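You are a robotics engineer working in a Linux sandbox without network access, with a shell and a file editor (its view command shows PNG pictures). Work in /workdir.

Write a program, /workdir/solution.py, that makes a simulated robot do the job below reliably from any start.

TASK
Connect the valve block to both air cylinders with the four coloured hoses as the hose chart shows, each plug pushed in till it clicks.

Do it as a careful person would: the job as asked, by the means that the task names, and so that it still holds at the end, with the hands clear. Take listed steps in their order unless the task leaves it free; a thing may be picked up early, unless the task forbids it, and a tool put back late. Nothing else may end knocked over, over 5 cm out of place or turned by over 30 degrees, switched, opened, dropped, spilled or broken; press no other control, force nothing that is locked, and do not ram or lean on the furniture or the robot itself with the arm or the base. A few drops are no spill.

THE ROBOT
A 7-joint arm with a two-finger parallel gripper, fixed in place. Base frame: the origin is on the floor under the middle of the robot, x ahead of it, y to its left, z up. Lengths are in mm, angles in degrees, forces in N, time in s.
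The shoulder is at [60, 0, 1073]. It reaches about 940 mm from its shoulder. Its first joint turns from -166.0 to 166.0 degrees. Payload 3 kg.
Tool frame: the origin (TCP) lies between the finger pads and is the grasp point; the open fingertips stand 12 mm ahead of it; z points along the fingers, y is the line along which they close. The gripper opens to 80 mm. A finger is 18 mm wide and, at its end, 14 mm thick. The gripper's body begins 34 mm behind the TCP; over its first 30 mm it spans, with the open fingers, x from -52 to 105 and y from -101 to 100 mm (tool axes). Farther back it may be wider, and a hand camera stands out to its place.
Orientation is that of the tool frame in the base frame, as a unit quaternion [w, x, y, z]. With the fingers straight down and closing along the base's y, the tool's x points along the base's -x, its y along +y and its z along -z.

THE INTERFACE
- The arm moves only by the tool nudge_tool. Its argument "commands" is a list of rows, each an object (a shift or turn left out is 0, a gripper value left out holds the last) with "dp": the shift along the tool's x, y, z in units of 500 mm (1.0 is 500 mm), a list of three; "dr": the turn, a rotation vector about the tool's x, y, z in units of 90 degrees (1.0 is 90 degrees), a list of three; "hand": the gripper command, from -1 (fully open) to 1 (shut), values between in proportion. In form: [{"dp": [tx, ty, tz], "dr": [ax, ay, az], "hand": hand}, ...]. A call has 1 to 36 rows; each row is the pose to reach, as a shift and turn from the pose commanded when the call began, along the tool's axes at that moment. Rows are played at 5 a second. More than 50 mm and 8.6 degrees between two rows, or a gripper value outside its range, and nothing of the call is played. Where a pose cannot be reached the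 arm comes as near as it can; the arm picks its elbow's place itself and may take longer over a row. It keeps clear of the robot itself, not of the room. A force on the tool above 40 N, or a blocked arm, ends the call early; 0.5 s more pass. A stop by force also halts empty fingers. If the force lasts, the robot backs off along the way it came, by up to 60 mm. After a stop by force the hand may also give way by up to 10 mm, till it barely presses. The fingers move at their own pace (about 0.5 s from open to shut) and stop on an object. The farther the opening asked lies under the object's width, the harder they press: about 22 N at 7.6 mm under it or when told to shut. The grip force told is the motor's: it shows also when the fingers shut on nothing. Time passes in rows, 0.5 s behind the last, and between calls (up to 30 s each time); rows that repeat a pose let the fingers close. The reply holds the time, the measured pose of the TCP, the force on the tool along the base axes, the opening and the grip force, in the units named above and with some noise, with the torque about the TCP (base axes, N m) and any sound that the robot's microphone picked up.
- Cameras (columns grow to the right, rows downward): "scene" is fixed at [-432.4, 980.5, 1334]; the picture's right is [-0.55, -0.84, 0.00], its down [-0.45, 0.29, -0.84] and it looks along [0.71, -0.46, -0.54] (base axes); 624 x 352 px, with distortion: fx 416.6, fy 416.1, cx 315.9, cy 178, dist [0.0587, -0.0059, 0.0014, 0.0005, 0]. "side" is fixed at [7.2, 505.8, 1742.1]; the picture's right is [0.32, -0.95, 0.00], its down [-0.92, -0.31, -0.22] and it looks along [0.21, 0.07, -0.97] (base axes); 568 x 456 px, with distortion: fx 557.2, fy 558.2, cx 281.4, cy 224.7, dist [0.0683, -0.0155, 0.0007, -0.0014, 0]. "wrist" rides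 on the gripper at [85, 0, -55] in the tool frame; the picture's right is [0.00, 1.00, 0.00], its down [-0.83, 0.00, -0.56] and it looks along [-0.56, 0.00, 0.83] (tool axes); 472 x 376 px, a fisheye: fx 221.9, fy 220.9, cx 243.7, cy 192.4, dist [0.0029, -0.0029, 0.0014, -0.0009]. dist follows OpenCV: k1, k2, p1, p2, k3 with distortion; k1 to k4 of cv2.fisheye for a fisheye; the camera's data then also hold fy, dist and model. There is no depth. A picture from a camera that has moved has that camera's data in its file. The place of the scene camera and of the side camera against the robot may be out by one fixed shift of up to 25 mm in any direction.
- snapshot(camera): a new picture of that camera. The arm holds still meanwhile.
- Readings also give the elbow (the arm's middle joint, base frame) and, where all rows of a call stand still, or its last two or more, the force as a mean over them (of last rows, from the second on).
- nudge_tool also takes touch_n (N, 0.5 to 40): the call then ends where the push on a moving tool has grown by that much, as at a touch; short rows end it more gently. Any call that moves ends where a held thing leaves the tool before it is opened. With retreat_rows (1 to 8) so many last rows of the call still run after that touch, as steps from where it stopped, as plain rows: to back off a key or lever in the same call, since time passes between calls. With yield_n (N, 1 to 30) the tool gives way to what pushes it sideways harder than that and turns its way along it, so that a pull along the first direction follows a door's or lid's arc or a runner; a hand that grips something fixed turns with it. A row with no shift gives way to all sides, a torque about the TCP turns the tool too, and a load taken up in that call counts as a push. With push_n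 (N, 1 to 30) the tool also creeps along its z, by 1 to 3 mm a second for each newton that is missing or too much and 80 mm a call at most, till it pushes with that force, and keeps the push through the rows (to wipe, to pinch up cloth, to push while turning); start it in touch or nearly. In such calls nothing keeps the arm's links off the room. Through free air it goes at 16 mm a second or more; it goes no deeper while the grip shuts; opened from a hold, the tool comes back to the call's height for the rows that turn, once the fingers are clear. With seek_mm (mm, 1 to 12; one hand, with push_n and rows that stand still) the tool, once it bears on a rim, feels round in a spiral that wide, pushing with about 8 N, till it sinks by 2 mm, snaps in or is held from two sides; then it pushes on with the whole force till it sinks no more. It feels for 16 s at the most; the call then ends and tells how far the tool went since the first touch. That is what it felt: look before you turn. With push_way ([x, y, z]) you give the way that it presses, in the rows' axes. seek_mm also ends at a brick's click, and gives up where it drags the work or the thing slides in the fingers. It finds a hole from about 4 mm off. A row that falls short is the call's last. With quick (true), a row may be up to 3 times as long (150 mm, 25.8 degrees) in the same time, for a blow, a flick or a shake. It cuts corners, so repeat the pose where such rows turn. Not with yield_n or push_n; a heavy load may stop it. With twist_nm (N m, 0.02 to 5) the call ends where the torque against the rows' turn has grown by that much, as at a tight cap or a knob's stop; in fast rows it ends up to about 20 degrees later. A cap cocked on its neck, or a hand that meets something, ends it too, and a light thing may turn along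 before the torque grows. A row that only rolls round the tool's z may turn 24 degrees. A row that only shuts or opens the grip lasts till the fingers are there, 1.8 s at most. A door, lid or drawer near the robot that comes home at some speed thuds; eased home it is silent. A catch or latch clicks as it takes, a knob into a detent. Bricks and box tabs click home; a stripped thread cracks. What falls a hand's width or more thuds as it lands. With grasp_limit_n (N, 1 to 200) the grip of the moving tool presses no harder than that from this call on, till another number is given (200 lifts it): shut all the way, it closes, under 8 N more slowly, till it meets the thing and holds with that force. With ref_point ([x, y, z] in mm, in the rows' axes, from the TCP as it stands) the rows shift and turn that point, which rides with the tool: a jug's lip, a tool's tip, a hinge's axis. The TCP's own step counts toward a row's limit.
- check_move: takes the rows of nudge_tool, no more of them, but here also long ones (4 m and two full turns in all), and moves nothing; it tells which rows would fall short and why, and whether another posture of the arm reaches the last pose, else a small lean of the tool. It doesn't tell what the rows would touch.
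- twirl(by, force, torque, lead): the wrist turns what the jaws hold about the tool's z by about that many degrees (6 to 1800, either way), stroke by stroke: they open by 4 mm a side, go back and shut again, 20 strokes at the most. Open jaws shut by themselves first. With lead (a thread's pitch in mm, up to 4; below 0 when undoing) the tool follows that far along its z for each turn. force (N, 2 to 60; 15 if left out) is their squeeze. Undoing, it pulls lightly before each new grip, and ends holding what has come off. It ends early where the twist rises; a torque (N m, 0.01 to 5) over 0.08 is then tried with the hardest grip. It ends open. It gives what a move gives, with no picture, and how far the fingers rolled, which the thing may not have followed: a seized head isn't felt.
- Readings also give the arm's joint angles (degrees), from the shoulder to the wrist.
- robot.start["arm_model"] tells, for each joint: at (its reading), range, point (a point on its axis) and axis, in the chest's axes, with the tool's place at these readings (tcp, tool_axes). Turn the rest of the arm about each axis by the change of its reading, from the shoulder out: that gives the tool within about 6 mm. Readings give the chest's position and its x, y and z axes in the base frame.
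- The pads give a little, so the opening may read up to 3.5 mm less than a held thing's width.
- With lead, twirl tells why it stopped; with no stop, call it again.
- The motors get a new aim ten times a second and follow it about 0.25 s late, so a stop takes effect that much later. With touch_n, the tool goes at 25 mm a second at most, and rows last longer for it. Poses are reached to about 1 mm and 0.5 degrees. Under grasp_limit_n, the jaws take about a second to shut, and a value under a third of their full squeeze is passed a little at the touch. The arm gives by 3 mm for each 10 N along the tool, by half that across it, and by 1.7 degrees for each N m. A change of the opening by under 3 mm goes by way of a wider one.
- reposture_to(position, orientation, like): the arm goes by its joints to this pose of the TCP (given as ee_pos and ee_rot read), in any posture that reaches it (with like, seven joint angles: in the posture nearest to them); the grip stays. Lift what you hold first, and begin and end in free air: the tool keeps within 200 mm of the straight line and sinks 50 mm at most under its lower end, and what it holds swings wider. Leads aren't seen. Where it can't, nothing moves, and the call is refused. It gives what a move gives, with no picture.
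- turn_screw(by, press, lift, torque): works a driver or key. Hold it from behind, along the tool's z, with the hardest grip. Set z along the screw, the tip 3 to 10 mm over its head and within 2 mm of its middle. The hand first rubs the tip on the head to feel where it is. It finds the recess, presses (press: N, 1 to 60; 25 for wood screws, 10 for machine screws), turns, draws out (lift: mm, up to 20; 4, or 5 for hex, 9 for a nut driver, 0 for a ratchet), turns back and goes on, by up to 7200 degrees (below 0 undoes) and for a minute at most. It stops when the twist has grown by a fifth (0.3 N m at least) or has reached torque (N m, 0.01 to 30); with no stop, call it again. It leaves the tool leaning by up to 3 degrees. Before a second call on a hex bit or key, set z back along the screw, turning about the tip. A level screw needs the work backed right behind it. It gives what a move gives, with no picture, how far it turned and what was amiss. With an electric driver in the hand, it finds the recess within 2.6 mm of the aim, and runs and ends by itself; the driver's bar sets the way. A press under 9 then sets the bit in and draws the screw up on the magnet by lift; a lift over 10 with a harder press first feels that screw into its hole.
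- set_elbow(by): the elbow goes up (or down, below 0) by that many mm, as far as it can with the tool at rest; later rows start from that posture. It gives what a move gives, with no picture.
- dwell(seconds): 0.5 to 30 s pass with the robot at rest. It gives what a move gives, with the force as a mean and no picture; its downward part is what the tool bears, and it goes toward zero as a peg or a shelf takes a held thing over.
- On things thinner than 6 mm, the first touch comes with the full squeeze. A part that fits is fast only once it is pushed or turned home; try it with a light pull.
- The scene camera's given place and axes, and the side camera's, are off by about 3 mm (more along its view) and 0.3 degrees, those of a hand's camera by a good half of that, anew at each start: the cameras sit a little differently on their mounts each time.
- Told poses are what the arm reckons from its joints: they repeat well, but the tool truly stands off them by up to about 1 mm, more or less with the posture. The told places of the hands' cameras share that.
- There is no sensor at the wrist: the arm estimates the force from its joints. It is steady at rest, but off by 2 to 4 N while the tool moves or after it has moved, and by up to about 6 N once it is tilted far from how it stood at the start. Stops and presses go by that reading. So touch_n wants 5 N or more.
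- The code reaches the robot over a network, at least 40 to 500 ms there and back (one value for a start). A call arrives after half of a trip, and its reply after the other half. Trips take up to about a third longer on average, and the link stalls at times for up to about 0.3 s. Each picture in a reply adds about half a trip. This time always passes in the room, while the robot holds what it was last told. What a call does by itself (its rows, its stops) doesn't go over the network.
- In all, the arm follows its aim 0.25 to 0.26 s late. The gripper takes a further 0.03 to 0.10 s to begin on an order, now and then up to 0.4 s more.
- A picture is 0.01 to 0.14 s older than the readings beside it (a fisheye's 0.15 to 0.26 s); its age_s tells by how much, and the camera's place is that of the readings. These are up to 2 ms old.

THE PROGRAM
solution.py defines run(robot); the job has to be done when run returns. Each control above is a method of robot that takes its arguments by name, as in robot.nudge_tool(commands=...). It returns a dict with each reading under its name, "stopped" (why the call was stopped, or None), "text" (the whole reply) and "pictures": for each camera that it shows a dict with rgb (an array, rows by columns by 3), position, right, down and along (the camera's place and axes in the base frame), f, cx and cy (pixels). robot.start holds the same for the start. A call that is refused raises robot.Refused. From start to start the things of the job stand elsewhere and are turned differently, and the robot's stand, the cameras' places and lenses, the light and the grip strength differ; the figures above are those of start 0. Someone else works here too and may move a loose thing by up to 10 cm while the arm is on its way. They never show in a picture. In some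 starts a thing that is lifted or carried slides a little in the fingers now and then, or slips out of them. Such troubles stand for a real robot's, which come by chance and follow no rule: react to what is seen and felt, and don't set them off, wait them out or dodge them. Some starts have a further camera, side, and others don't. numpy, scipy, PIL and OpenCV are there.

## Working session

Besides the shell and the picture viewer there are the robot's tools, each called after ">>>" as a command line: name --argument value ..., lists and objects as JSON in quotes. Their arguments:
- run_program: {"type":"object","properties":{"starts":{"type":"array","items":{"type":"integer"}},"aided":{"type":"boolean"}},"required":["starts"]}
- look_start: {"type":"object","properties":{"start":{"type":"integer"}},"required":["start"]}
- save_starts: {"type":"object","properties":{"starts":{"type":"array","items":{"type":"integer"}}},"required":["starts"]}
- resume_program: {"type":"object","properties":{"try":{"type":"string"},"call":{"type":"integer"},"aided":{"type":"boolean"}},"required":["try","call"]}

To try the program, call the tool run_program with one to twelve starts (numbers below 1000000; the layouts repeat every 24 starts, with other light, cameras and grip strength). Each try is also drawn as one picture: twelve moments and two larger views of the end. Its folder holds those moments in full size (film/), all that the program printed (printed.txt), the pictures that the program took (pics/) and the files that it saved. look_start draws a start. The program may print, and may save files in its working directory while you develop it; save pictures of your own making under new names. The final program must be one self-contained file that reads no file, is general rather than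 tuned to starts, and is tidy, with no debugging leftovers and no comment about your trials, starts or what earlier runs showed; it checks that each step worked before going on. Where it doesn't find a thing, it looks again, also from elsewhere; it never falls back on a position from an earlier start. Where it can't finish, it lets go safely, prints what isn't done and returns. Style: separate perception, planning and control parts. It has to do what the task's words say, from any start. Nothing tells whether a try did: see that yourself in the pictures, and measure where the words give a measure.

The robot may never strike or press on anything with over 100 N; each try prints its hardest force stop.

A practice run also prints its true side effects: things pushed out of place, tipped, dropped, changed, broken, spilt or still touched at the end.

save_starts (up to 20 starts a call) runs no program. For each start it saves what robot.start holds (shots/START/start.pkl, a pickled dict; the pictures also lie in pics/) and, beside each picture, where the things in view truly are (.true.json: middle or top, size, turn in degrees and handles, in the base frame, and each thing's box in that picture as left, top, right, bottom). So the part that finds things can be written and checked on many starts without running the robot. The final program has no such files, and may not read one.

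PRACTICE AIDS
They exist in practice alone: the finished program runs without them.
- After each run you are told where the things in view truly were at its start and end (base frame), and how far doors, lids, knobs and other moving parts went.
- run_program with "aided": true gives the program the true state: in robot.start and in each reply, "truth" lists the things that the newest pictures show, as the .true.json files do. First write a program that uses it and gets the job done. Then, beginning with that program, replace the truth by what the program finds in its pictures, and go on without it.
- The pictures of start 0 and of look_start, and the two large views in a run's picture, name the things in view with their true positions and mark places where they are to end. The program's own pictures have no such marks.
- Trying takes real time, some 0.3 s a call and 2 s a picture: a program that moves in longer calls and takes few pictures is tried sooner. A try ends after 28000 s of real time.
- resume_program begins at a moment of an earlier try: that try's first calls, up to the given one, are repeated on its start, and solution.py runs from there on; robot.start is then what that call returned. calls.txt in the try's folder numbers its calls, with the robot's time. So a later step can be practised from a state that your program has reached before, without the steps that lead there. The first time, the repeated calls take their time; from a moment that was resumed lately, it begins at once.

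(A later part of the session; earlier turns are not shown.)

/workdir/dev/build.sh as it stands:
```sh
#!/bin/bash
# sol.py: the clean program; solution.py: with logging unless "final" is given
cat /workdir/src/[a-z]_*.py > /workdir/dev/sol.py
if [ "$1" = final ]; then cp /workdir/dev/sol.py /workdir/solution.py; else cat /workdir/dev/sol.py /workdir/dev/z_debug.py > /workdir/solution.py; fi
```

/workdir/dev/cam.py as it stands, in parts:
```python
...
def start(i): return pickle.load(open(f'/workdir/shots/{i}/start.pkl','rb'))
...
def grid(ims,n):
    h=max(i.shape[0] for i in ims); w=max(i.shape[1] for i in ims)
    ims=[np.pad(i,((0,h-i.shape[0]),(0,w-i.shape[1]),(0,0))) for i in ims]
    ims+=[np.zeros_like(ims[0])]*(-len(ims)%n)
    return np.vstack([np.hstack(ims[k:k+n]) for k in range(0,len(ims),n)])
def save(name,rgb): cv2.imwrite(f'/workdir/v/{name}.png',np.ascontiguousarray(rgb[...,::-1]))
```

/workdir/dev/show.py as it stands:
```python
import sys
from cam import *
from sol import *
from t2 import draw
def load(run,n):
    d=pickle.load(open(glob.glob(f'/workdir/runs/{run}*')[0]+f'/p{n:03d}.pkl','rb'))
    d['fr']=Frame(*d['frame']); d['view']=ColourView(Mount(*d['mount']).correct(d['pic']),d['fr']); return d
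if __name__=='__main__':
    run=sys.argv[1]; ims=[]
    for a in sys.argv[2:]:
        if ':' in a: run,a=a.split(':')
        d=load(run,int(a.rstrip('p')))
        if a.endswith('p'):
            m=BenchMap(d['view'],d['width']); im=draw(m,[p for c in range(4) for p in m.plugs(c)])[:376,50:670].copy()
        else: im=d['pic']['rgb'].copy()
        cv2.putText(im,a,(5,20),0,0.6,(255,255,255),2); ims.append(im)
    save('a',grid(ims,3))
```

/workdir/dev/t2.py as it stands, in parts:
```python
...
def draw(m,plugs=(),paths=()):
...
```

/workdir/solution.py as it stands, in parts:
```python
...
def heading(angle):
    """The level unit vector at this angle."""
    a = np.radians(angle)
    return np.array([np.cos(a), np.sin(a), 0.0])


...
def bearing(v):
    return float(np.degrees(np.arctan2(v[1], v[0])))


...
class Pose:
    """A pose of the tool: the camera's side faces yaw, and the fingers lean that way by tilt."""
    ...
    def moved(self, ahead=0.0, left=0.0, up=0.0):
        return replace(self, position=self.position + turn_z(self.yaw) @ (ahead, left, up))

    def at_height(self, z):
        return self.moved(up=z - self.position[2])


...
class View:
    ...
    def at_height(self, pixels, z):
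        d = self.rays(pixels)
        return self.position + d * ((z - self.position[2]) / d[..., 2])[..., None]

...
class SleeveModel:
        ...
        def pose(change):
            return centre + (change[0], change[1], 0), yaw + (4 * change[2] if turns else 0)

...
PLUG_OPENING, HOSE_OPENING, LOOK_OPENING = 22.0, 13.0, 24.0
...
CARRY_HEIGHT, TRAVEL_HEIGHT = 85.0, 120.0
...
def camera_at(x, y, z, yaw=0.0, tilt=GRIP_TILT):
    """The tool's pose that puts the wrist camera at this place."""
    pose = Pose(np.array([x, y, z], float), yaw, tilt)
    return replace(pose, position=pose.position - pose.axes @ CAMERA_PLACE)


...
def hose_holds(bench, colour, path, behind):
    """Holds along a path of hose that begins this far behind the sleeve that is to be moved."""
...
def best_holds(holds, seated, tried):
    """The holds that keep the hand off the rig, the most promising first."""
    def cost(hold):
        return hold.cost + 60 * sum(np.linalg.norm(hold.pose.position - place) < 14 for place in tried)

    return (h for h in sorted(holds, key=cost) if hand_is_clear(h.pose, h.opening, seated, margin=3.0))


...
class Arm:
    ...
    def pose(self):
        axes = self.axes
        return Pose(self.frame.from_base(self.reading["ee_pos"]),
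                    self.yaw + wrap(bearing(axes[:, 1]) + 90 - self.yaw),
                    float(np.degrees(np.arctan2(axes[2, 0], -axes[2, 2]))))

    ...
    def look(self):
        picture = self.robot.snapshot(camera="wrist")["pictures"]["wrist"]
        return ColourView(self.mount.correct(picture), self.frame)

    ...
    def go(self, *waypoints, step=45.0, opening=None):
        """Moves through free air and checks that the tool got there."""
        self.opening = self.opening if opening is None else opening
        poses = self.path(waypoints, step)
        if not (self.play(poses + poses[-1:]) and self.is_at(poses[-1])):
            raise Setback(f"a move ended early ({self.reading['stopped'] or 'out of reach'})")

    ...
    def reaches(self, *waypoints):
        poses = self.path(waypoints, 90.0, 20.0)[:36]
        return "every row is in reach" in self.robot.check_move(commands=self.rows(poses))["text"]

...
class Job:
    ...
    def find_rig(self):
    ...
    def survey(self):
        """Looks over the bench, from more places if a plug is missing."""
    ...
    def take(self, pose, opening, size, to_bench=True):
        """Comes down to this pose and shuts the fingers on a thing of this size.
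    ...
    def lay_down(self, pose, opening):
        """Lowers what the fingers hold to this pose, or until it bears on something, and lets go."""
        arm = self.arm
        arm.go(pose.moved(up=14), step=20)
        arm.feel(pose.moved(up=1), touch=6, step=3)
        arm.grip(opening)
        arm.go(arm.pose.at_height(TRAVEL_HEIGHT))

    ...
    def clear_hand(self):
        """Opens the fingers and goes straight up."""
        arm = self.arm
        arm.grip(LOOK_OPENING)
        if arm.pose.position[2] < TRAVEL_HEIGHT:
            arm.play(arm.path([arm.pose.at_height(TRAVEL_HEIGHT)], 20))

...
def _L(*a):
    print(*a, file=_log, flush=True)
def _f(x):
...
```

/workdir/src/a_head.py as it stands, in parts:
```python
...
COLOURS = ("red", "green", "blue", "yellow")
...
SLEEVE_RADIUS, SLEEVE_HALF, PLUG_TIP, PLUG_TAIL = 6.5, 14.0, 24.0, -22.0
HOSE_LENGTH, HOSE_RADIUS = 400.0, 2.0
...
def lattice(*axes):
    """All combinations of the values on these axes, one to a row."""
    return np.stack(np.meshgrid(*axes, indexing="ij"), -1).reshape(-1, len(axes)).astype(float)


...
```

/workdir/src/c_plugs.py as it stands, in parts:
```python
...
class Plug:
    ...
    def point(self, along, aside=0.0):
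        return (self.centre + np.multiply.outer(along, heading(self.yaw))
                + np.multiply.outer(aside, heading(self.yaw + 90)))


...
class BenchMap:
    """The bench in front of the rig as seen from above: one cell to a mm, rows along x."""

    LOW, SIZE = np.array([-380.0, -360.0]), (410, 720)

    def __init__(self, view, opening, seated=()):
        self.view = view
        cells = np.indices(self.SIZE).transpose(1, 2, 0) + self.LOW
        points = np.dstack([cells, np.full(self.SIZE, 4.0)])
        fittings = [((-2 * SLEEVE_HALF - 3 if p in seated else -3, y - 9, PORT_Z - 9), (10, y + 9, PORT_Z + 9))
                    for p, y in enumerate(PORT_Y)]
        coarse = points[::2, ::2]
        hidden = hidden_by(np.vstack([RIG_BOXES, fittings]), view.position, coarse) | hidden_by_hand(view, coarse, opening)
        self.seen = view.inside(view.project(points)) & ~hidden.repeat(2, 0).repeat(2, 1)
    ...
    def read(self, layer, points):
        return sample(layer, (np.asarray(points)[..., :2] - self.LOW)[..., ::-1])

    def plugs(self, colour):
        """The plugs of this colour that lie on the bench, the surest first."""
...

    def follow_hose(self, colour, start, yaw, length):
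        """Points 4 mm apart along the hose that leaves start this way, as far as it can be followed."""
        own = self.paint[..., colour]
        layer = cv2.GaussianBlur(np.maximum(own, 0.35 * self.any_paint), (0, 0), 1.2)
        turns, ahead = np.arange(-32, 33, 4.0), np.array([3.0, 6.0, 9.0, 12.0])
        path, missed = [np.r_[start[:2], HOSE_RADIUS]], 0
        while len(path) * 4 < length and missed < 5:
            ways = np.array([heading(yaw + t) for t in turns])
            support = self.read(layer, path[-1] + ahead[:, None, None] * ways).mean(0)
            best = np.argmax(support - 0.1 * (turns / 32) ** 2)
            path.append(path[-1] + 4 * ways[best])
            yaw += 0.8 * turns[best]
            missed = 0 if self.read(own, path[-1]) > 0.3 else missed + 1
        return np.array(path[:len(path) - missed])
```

View /workdir/v/a.png

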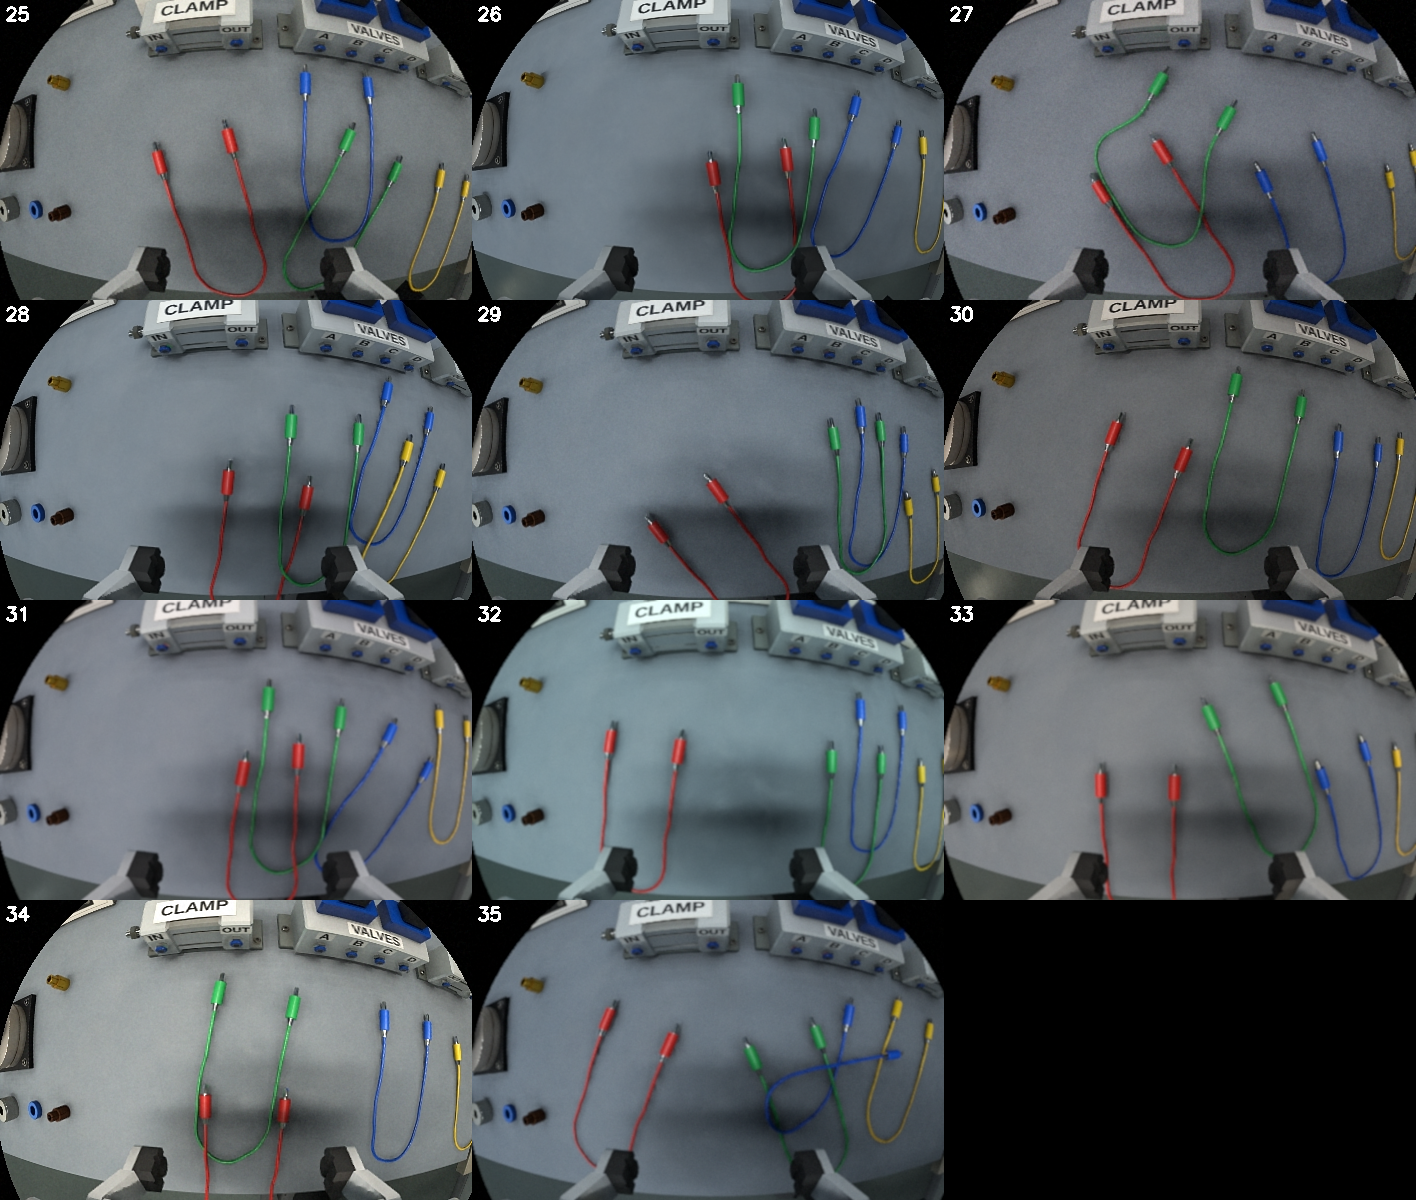

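```bash
cd /workdir; python3 - <<'P'
import re
p='src/c_plugs.py'; s=open(p).read()
i=s.index('    def follow_hose')
s=s[:i]+'''    def follow_hose(self, plug):
        """Points one STEP apart along the hose behind this plug, as far as it can be followed."""
        own = self.paint[..., plug.colour]
        layer = cv2.GaussianBlur(np.maximum(own, 0.3 * self.any_paint), (0, 0), 1.3)
        turns = np.radians([-21, -12, -5, 0, 5, 12, 21])
        starts = lattice(np.arange(-4, 4.1, 2), np.arange(-30, 31, 10))
        paths = plug.point(PLUG_TAIL, starts[:, 0])[:, None, :2]
        ways, scores = np.radians(plug.yaw + 180 + starts[:, 1]), np.zeros(len(starts))
        for _ in range(int(HOSE_LENGTH / self.STEP)):
            parents, turn = np.repeat(np.arange(len(ways)), len(turns)), np.tile(turns, len(ways))
            ways = ways[parents] + turn
            ends = paths[parents, -1] + self.STEP * np.column_stack([np.cos(ways), np.sin(ways)])
            scores = scores[parents] + self.read(layer, ends) - 1.5 * turn ** 2
            order = np.argsort(-scores)
            cells = np.column_stack([ends / 1.5, ways / 0.2]).round()[order]
            keep = order[np.sort(np.unique(cells, axis=0, return_index=True)[1])[:120]]
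            paths = np.concatenate([paths[parents[keep]], ends[keep, None]], 1)
            ways, scores = ways[keep], scores[keep]
        found = np.cumsum(np.where(self.read(own, paths[0]) > 0.3, 1, -1))
        path = paths[0, :found.argmax() + 1]
        return np.column_stack([path, np.full(len(path), HOSE_RADIUS)])
'''
s=s.replace("    LOW, SIZE = np.array([-380.0, -360.0]), (410, 720)\n","    LOW, SIZE = np.array([-380.0, -360.0]), (410, 720)\n    STEP = 4.0\n")
open(p,'w').write(s)
P
dev/build.sh; cd dev; cat > t11.py <<'P'
from show import *
import time
ims=[]
for run,n in (('021_start35',5),('021_start35',29),('021_start27',5),('021_start27',52),('021_start31',54),('021_start41',86)):
    d=load(run,n); m=BenchMap(d['view'],d['width']); P=[p for c in range(4) for p in m.plugs(c)]
    t=time.time(); paths=[m.follow_hose(p) for p in P]; print(run,n,[(COLOURS[p.colour][0],len(q)*4) for p,q in zip(P,paths)],round(time.time()-t,2))
    ims.append(draw(m,P,paths)[:376].copy())
save('a',grid(ims,2))
P
python3 t11.py
```

```text
021_start35 5 [('r', 404), ('r', 404), ('r', 36), ('g', 368), ('g', 388), ('b', 392), ('b', 404), ('y', 396), ('y', 396)] 0.47
021_start35 29 [('r', 404), ('r', 244), ('g', 404), ('g', 400)] 0.21
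021_start27 5 [('r', 396), ('r', 396), ('g', 388), ('g', 388), ('b', 388), ('b', 388), ('y', 404), ('y', 404), ('y', 404), ('y', 396)] 0.51
021_start27 52 [('r', 400), ('r', 396), ('g', 388), ('g', 404), ('b', 404), ('b', 404), ('y', 404), ('y', 404), ('y', 120)] 0.47
021_start31 54 [('r', 336), ('r', 332), ('r', 268), ('r', 288), ('g', 84), ('g', 44), ('g', 156), ('b', 252), ('b', 152), ('b', 184), ('y', 384), ('y', 40), ('y', 392)] 0.66
021_start41 86 [('r', 400), ('r', 400), ('g', 404), ('g', 400), ('b', 404), ('b', 404), ('y', 404), ('y', 404), ('y', 296), ('y', 148), ('y', 296), ('y', 384), ('y', 284)] 0.65
```

View /workdir/v/a.png

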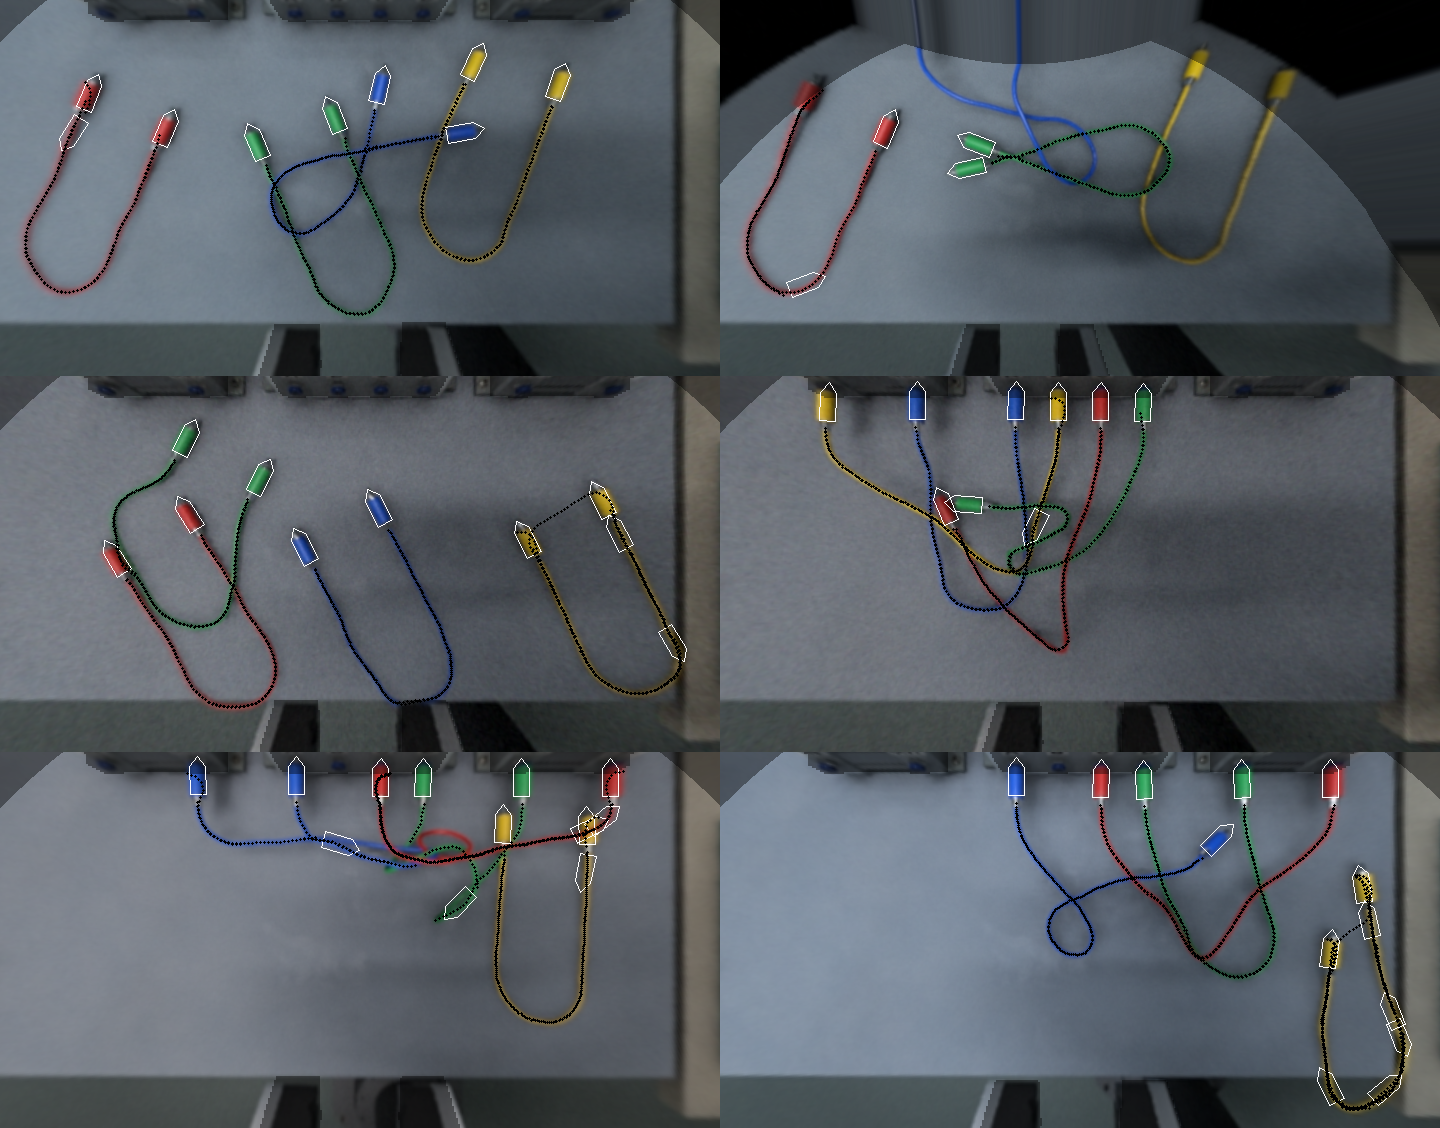

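```bash
cd /workdir; cat > dev/x1.py <<'P'

def _exp(self):
    self.find_rig(); arm=self.arm
    for colour, y, mode in ((0, 270, 0), (3, 130, 1), (1, -200, 0), (2, 0, 1)):
      try:
        scene=self.survey()
        plug=max((p for p in scene.loose if p.colour==colour), key=lambda p:p.fit)
        path=scene.bench.follow_hose(plug); mid=path[min(48,len(path)-1)]
        arm.go(camera_at(mid[0]+25, mid[1], 220, tilt=10))
        bench=BenchMap(arm.look(), arm.width, scene.seated)
        path=bench.follow_hose(plug)
        holds=list(hose_holds(bench,colour,path,0.0))
        for h in holds: h.cost += abs(h.behind-194)/2 - h.behind/4
        hold=next(h for h in best_holds(holds,scene.seated,[]) if arm.reaches(h.pose.at_height(TRAVEL_HEIGHT),h.pose))
        ends=(path[0]+path[-1])/2
        way=bearing(ends-hold.pose.position)
        _L('hold',hold.behind,len(path)*4,_f(hold.pose),way)
        arm.go(hold.pose.at_height(TRAVEL_HEIGHT), opening=HOSE_OPENING)
        self.take(hold.pose,HOSE_OPENING,4.0)
        yaw=hold.pose.yaw-way
        top=replace(hold.pose,position=hold.pose.position+60*heading(way)).at_height(330)
        arm.go(hold.pose.moved(up=20),top,step=20); arm.look()
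        self.robot.snapshot(camera='scene')
        tip=np.array([-60.0,y,0.0])
        arm.go(Pose(tip+(0,0,330),yaw),step=20); arm.look()
        self.robot.snapshot(camera='scene')
        R=225
        if mode==0: way=[Pose(tip+(-R*np.sin(a),0,12+(R+5)*np.cos(a)),yaw) for a in np.radians(np.arange(0,86,8.5))]
        else: way=[Pose(tip+(0,0,12+R+5),yaw),Pose(tip+(-R+15,0,40),yaw)]
        arm.go(*way,step=20); arm.look()
        self.lay_down(Pose(tip+(-R+5,0,12),yaw),HOSE_OPENING+6)
      except Setback as e:
        _L('setback',e); self.clear_hand()
    self.survey()
Job.work=_exp
P
dev/build.sh; cat dev/x1.py >> solution.py
```

```text
(no output)
```

>>> run_program --starts '[30,34,29]'

```text
start 30: the program crashed; ended at 7 s after 2 calls; force stops 0; side effects: none; picture: runs/022_start30/film.png
truly, at the start (base frame, mm): red air hose middle [-2.0, 643.0, 743.0]; red plug middle [88.0, 728.0, 746.0], turned -67.0 degrees; red plug middle [121.0, 651.0, 746.0], turned -66.0 degrees; green air hose middle [147.0, 574.0, 743.0]; green plug middle [223.0, 671.0, 746.0], turned -57.0 degrees; green plug middle [268.0, 601.0, 746.0], turned -57.0 degrees; blue air hose middle [222.0, 426.0, 743.0]; blue plug middle [284.0, 533.0, 746.0], turned -50.0 degrees; blue plug middle [338.0, 469.0, 746.0], turned -50.0 degrees; yellow air hose middle [328.0, 332.0, 743.0]; yellow plug middle [394.0, 436.0, 746.0], turned -52.0 degrees; yellow plug middle [446.0, 370.0, 746.0], turned -52.0 degrees; worn collet middle [-106.0, 785.0, 759.0], turned -45.0 degrees
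truly, at the end (base frame, mm): red air hose middle [-2.0, 643.0, 743.0]; red plug middle [88.0, 728.0, 746.0], turned -67.0 degrees; red plug middle [121.0, 651.0, 746.0], turned -66.0 degrees; green air hose middle [147.0, 574.0, 743.0]; green plug middle [223.0, 671.0, 746.0], turned -57.0 degrees; green plug middle [268.0, 601.0, 746.0], turned -57.0 degrees; blue air hose middle [222.0, 426.0, 743.0]; blue plug middle [284.0, 533.0, 746.0], turned -50.0 degrees; blue plug middle [338.0, 469.0, 746.0], turned -50.0 degrees; yellow air hose middle [328.0, 332.0, 743.0]; yellow plug middle [394.0, 436.0, 746.0], turned -52.0 degrees; yellow plug middle [446.0, 370.0, 746.0], turned -52.0 degrees; hose chart middle [539.0, 768.0, 873.0], turned -53.0 degrees
Traceback (most recent call last):
  File "solution.py", line 1222, in run
    _run(_Robot(robot))
    ~~~~^^^^^^^^^^^^^^^
  File "solution.py", line 1154, in run
    job.work()
    ~~~~~~~~^^
  File "solution.py", line 1225, in _exp
    self.find_rig(); arm=self.arm
    ~~~~~~~~~~~~~^^
  File "solution.py", line 1218, in _fr
    _find(self); _L("rig", _f(self.arm.frame.origin), f"{self.arm.frame.yaw:.2f}", "mount", _f(self.arm.mount.shift), np.round(self.arm.mount.turn, 2), self.wiring)
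    ~~~~~^^^^^^
  File "solution.py", line 918, in find_rig
    arm.turn_to_face(OVERVIEWS[0])
    ~~~~~~~~~~~~~~~~^^^^^^^^^^^^^^
  File "solution.py", line 883, in turn_to_face
    self.go(goal)
    ~~~~~~~^^^^^^
  File "solution.py", line 820, in go
    if not (self.play(poses + poses[-1:]) and self.is_at(poses[-1])):
            ~~~~~~~~~^^^^^^^^^^^^^^^^^^^^
  File "solution.py", line 804, in play
    self.reading = self.robot.nudge_tool(commands=self.rows(poses[:count]), **options)
                   ~~~~~~~~~~~~~~~~~~~~~^^^^^^^^^^^^^^^^^^^^^^^^^^^^^^^^^^^^^^^^^^^^^^
  File "solution.py", line 1194, in w
    r = fn(**k)
Refused: -1.0025 is not a number from -1 to 1

start 34: the program ran to its end; ended at 171 s after 106 calls; force stops 0; side effects: none; picture: runs/022_start34/film.png
truly, at the start (base frame, mm): red air hose middle [111.0, 565.0, 741.0]; red plug middle [167.0, 676.0, 747.0], turned -47.0 degrees; red plug middle [227.0, 610.0, 746.0], turned -49.0 degrees; green air hose middle [195.0, 656.0, 743.0]; green plug middle [268.0, 755.0, 746.0], turned -56.0 degrees; green plug middle [315.0, 686.0, 746.0], turned -57.0 degrees; blue air hose middle [343.0, 487.0, 743.0]; blue plug middle [399.0, 597.0, 746.0], turned -47.0 degrees; blue plug middle [456.0, 536.0, 746.0], turned -47.0 degrees; yellow air hose middle [472.0, 342.0, 743.0]; yellow plug middle [498.0, 463.0, 746.0], turned -32.0 degrees; yellow plug middle [570.0, 418.0, 746.0], turned -32.0 degrees
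truly, at the end (base frame, mm): red air hose middle [92.0, 701.0, 744.0]; red plug middle [172.0, 768.0, 747.0], turned 146.0 degrees; red plug middle [192.0, 651.0, 748.0], turned 55.0 degrees; green air hose middle [400.0, 388.0, 743.0]; green plug middle [473.0, 472.0, 747.0], turned -71.0 degrees; green plug middle [522.0, 426.0, 747.0], turned -57.0 degrees; blue air hose middle [272.0, 526.0, 743.0]; blue plug middle [337.0, 625.0, 747.0], turned -52.0 degrees; blue plug middle [370.0, 591.0, 747.0], turned -36.0 degrees; yellow air hose middle [153.0, 626.0, 744.0]; yellow plug middle [244.0, 716.0, 747.0], turned -62.0 degrees; yellow plug middle [278.0, 618.0, 747.0], turned -71.0 degrees; worn collet middle [0.0, 820.0, 759.0], turned -45.0 degrees
All four hoses are connected.

start 29: the program ran to its end; ended at 201 s after 102 calls; force stops 1, the hardest at 40 N; side effects: none; picture: runs/022_start29/film.png
truly, at the start (base frame, mm): red air hose middle [76.0, 487.0, 742.0]; red plug middle [55.0, 609.0, 746.0], turned -10.0 degrees; red plug middle [137.0, 594.0, 746.0], turned -10.0 degrees; green air hose middle [246.0, 423.0, 744.0]; green plug middle [279.0, 540.0, 746.0], turned -34.0 degrees; green plug middle [346.0, 497.0, 746.0], turned -39.0 degrees; blue air hose middle [268.0, 413.0, 743.0]; blue plug middle [331.0, 532.0, 746.0], turned -41.0 degrees; blue plug middle [373.0, 453.0, 746.0], turned -44.0 degrees; yellow air hose middle [323.0, 251.0, 743.0]; yellow plug middle [322.0, 374.0, 746.0], turned -20.0 degrees; yellow plug middle [401.0, 346.0, 746.0], turned -20.0 degrees
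truly, at the end (base frame, mm): red air hose middle [-28.0, 645.0, 743.0]; red plug middle [78.0, 706.0, 746.0], turned -78.0 degrees; red plug middle [68.0, 683.0, 746.0], turned -47.0 degrees; green air hose middle [290.0, 317.0, 747.0]; green plug middle [392.0, 400.0, 747.0], turned -57.0 degrees; green plug middle [389.0, 339.0, 747.0], turned -53.0 degrees; blue air hose middle [202.0, 454.0, 743.0]; blue plug middle [269.0, 558.0, 747.0], turned -51.0 degrees; blue plug middle [302.0, 509.0, 747.0], turned -39.0 degrees; yellow air hose middle [324.0, 257.0, 743.0]; yellow plug middle [320.0, 382.0, 747.0], turned -23.0 degrees; yellow plug middle [414.0, 347.0, 746.0], turned -24.0 degrees; teal work shirt middle [643.0, 111.0, 749.0], its own corners (two of the hem, then the upper outer ends) [[578.0, 317.0, 742.0], [569.0, 305.0, 752.0], [753.0, 275.0, 745.0], [774.0, 277.0, 749.0]], the middle of its top edge [432.0, 115.0, 761.0], 31% lying open
All four hoses are connected.
```

```bash
cd /workdir; grep -h "^hold\|^setback\|^survey\|stopped in row . *: the force" runs/022_start34/log.txt runs/022_start29/log.txt | cut -c1-220; ls runs/022_start34/pics | head -40 | tr '\n' ' '; cd dev; python3 show.py 022_start34 5 7 9 10 12 14 15 20 25
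```

```text
survey([]) -> seated  loose r-181,91/-4/0.93 r-176,180/-1/0.92 g-63,82/-12/0.95 g-48,164/-13/0.93 b-69,-124/-1/0.95 b-66,-40/-2/0.93 y-93,-206/11/0.93 y-74,-288/9/0.91
hold 308.0 352 P[-270.7, 181.9, 12.0]/-2/0 -39.57807686730441
  #24 t41 nudge 9 P[-270.5, 182.0, 12.6]/-2/-0 F[0, 1, 2] w12.7 q[48, 51, 39, 108, -50, 40, -106]  stopped in row 8: the force on the tool changed by as much a
setback a move ended early (out of reach)
survey([]) -> seated  loose r-99,242/-1/0.92 r-192,177/-93/0.81 g-63,82/-12/0.94 g-47,164/-14/0.92 b-69,-124/-1/0.94 b-66,-40/-2/0.94 y-93,-206/11/0.94 y-74,-288/9/0.92
hold 180.0 340 P[-268.5, -279.9, 12.0]/-98/0 8.032605474374865
  #40 t67 nudge 9 P[-268.6, -279.9, 12.8]/-98/-0 F[0, 1, 1] w13.4 q[2, 32, 28, 138, -47, 19, -55]  stopped in row 7: the force on the tool changed by as much a
  #52 t87 nudge 5 P[-280.6, 130.0, 13.0]/-106/-0 F[3, 2, 2] w2.9 q[42, 47, 39, 117, -53, 35, -2]  stopped in row 5: the force on the tool changed by as much a
survey([]) -> seated  loose r-97,243/3/0.93 r-195,177/-94/0.74 g-62,82/-13/0.94 g-45,165/-17/0.94 b-68,-124/-2/0.94 b-65,-40/-1/0.94 y-92,112/12/0.95 y-97,155/-6/0.95
hold 172.0 340 P[-237.8, 146.0, 12.0]/-64/0 -4.767813233919874
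  #67 t112 nudge 9 P[-237.5, 145.5, 12.7]/-64/-0 F[0, 2, 0] w12.7 q[41, 53, 42, 107, -54, 42, -46]  stopped in row 8: the force on the tool changed by as much a
survey([]) -> seated  loose r-105,241/10/0.91 r-173,148/-81/0.81 g-100,-248/-11/0.91 g-102,-180/-26/0.91 b-65,-40/-1/0.95 b-68,-124/-1/0.94 y-137,62/-26/0.94 y-92,154/-16/0.93
hold 196.0 352 P[-260.0, -76.3, 12.0]/-94/0 -1.7680072142964043
  #90 t148 nudge 9 P[-259.8, -75.6, 12.9]/-94/-0 F[2, 1, 1] w12.5 q[21, 37, 34, 133, -54, 25, -31]  stopped in row 7: the force on the tool changed by as much a
survey([]) -> seated  loose r-105,241/11/0.90 r-173,148/-80/0.82 g-102,-180/-26/0.91 g-100,-248/-10/0.91 b-91,-23/9/0.96 b-90,24/-7/0.96 y-137,62/-26/0.94 y-92,154/-16/0.93
survey([]) -> seated  loose r-152,142/34/0.94 r-200,211/33/0.92 g-90,4/11/0.96 g-73,-73/6/0.95 b-85,-123/2/0.95 b-59,-38/4/0.95 y-143,-220/24/0.91 y-178,-144/24/0.90
hold 124.0 396 P[-270.8, 57.4, 12.0]/35/0 54.135328032258265
  #24 t50 nudge 9 P[-270.5, 57.3, 12.4]/36/0 F[0, 2, -1] w13.2 q[27, 41, 46, 137, -69, 30, -130]  stopped in row 7: the force on the tool passed its limit at 
survey([]) -> seated  loose r-140,255/0/0.77 r-118,265/-31/0.76 g-91,4/11/0.96 g-74,-73/6/0.96 b-85,-123/1/0.95 b-59,-38/4/0.94 y-178,-144/24/0.91 y-143,-220/24/0.91
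setback a move ended early (out of reach)
survey([]) -> seated  loose r-140,255/2/0.77 r-117,265/-33/0.74 g-91,4/11/0.96 g-74,-73/6/0.95 b-85,-123/2/0.95 b-59,-38/3/0.94 y-178,-144/25/0.91 y-142,-220/26/0.90
hold 284.0 332 P[-198.2, -96.1, 12.0]/18/0 39.71257017573239
  #55 t109 nudge 8 P[-198.9, -96.5, 12.4]/18/0 F[0, 2, 1] w12.4 q[-92, -28, 161, 142, 38, 14, -210]  stopped in row 7: the force on the tool changed by as much a
  #67 t133 nudge 5 P[-279.7, -200.2, 15.9]/-22/0 F[-1, 1, 6] w2.2 q[-96, -22, 159, 156, 65, 8, -203]  stopped in row 5: the force on the tool changed by as much a
survey([]) -> seated  loose r-140,255/-0/0.78 r-117,265/-36/0.74 g-156,-215/-10/0.93 g-110,-174/-10/0.93 b-86,-123/2/0.95 b-61,-39/6/0.94 y-175,-138/22/0.91 y-133,-228/21/0.91
hold 192.0 332 P[-265.2, -67.7, 12.0]/-108/0 -6.381149597182838
  #82 t162 nudge 9 P[-265.5, -67.9, 12.5]/-107/-0 F[1, 3, 0] w13.2 q[-69, -28, 150, 148, 63, 15, -96]  stopped in row 7: the force on the tool changed by as much a
survey([]) -> seated  loose r-139,255/1/0.77 r-117,265/-35/0.74 g-155,-214/-10/0.94 g-109,-174/-9/0.94 b-97,-34/7/0.96 b-85,24/-6/0.95 y-175,-137/22/0.92 y-133,-228/21/0.90
000_scene.json 000_scene.png 000_side.json 000_side.png 000_wrist.json 000_wrist.png 005_wrist.json 005_wrist.png 008_wrist.json 008_wrist.png 010_wrist.json 010_wrist.png 012_wrist.json 012_wrist.png 015_wrist.json 015_wrist.png 021_wrist.json 021_wrist.png 024_wrist.json 024_wrist.png 035_wrist.json 035_wrist.png 036_scene.json 036_scene.png 041_wrist.json 041_wrist.png 043_wrist.json 043_wrist.png 055_wrist.json 055_wrist.png 056_scene.json 056_scene.png 059_wrist.json 059_wrist.png 060_scene.json 060_scene.png 062_wrist.json 062_wrist.png 070_wrist.json 070_wrist.png 
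```

View /workdir/v/a.png

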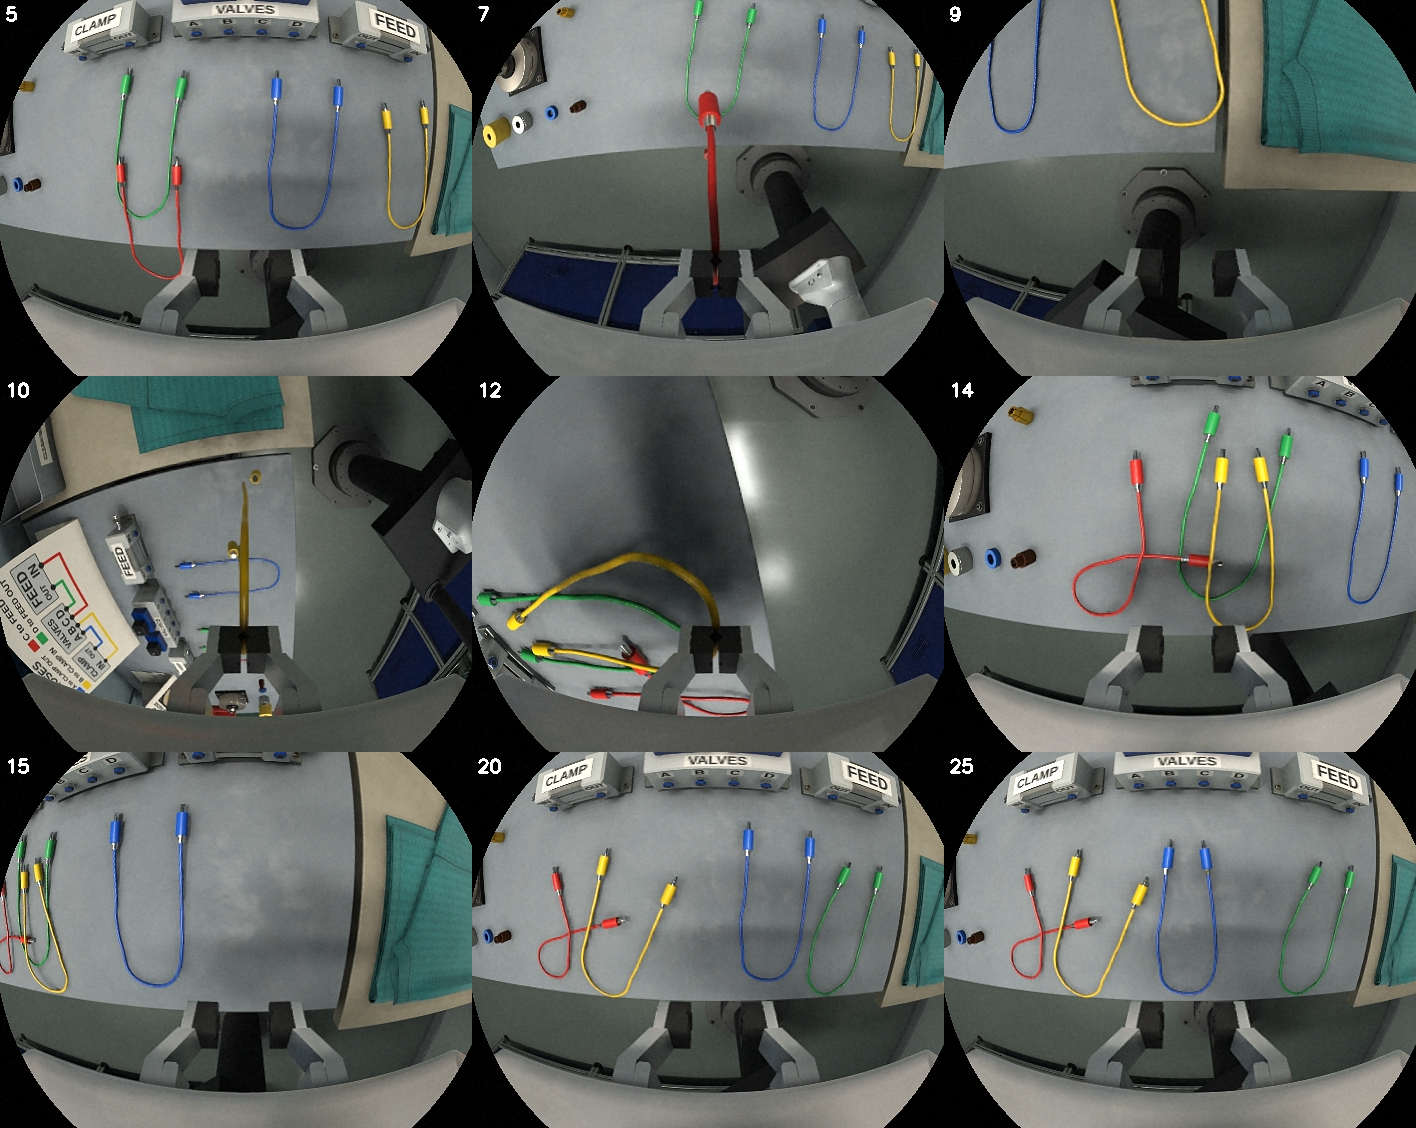

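```bash
cd /workdir; grep -B5 -A1 "^setback" runs/022_start34/log.txt runs/022_start29/log.txt -h | cut -c1-130; grep -h "^rig" runs/022*/log.txt; python3 - <<'P'
import pickle
d=pickle.load(open('/workdir/shots/3/start.pkl','rb'))
m=d['arm_model']
for k in m: print(k,m[k])
P
```

```text
  #26 t43 nudge 3 P[-270.5, 181.6, 14.0]/-2/-0 F[0, 3, 2] w2.5 q[48, 51, 39, 108, -50, 40, -106]  
take([P[-270.7, 181.9, 12.0]/-2/0 13.00 4.00]) -> 13.40
  #27 t48 nudge 18 P[-225.1, 144.4, 329.7]/-2/-0 F[0, 2, 0] w2.3 q[26, 24, 63, 102, -23, 69, -127]  
  #28 pic 7
  #30 t50 nudge 12 P[-99.4, 239.8, 329.4]/28/0 F[2, 2, 1] w2.3 q[70, 64, 47, 25, -42, 98, -165]  
setback a move ended early (out of reach)
  #31 t52 nudge 3 P[-99.4, 239.5, 329.7]/28/0 F[0, 1, 3] w24.4 q[68, 62, 47, 30, -40, 96, -164] thud 
--
  #38 t77 nudge 4 P[-279.8, 269.6, 119.3]/-19/-0 F[1, 1, 0] w18.4 q[52, 40, 50, 113, -42, 47, -79]  
  #39 t80 nudge 8 P[-178.9, -0.7, 212.6]/0/17 F[1, 1, 0] w23.6 q[3, -7, 70, 146, -4, 21, -147]  
  #40 pic 10
survey([]) -> seated  loose r-140,255/0/0.77 r-118,265/-31/0.76 g-91,4/11/0.96 g-74,-73/6/0.96 b-85,-123/1/0.95 b-59,-38/4/0.94 y-
  #41 t84 nudge 9 P[-312.9, -178.6, 171.7]/0/12 F[1, 2, 0] w23.6 q[15, -38, 57, 174, 60, 30, -209]  
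setback a move ended early (out of reach)
  #42 t86 nudge 3 P[-312.9, -178.5, 171.7]/0/12 F[0, 2, -1] w23.6 q[15, -38, 57, 174, 59, 30, -209]  
rig [344.1, 600.8, 739.9] 44.91 mount [-0.5, 2.4, 2.8] [ 0.11 -0.18 -0.01] [3, 2, 2, 3, 0, 1, 1, 0]
rig [415.5, 670.3, 739.6] 45.07 mount [-0.0, 0.7, -1.4] [ 0.24 -0.1   0.07] [3, 2, 2, 3, 0, 1, 1, 0]
at [31.18, -12.48, 0.8, 124.99, 0.19, 67.47, 31.88]
range [[-164.0, 164.0], [-99.0, 99.0], [-164.0, 164.0], [6.0, 174.0], [-164.0, 164.0], [-33.0, 179.0], [-209.0, 119.0]]
point [[60.0, 0.0, 0.0], [60.0, 0.0, 0.0], [1.6, -35.3, 308.5], [69.9, 7.3, 326.4], [397.8, 211.6, 255.6], [397.8, 211.6, 255.6], [472.6, 258.1, 148.6]]
axis [[0.0, 0.0, 1.0], [-0.5177, 0.8556, 0.0], [-0.1849, -0.1119, 0.9764], [-0.5293, 0.8485, -0.003], [0.7844, 0.488, -0.3828], [-0.5282, 0.8491, 0.0001], [0.0003, 0.0003, -1.0]]
slides [False, False, False, False, False, False, False]
tcp [472.6, 258.1, 48.6]
tool_axes [[-1.0, -0.0001, -0.0003], [-0.0001, 1.0, 0.0003], [0.0003, 0.0003, -1.0]]
```

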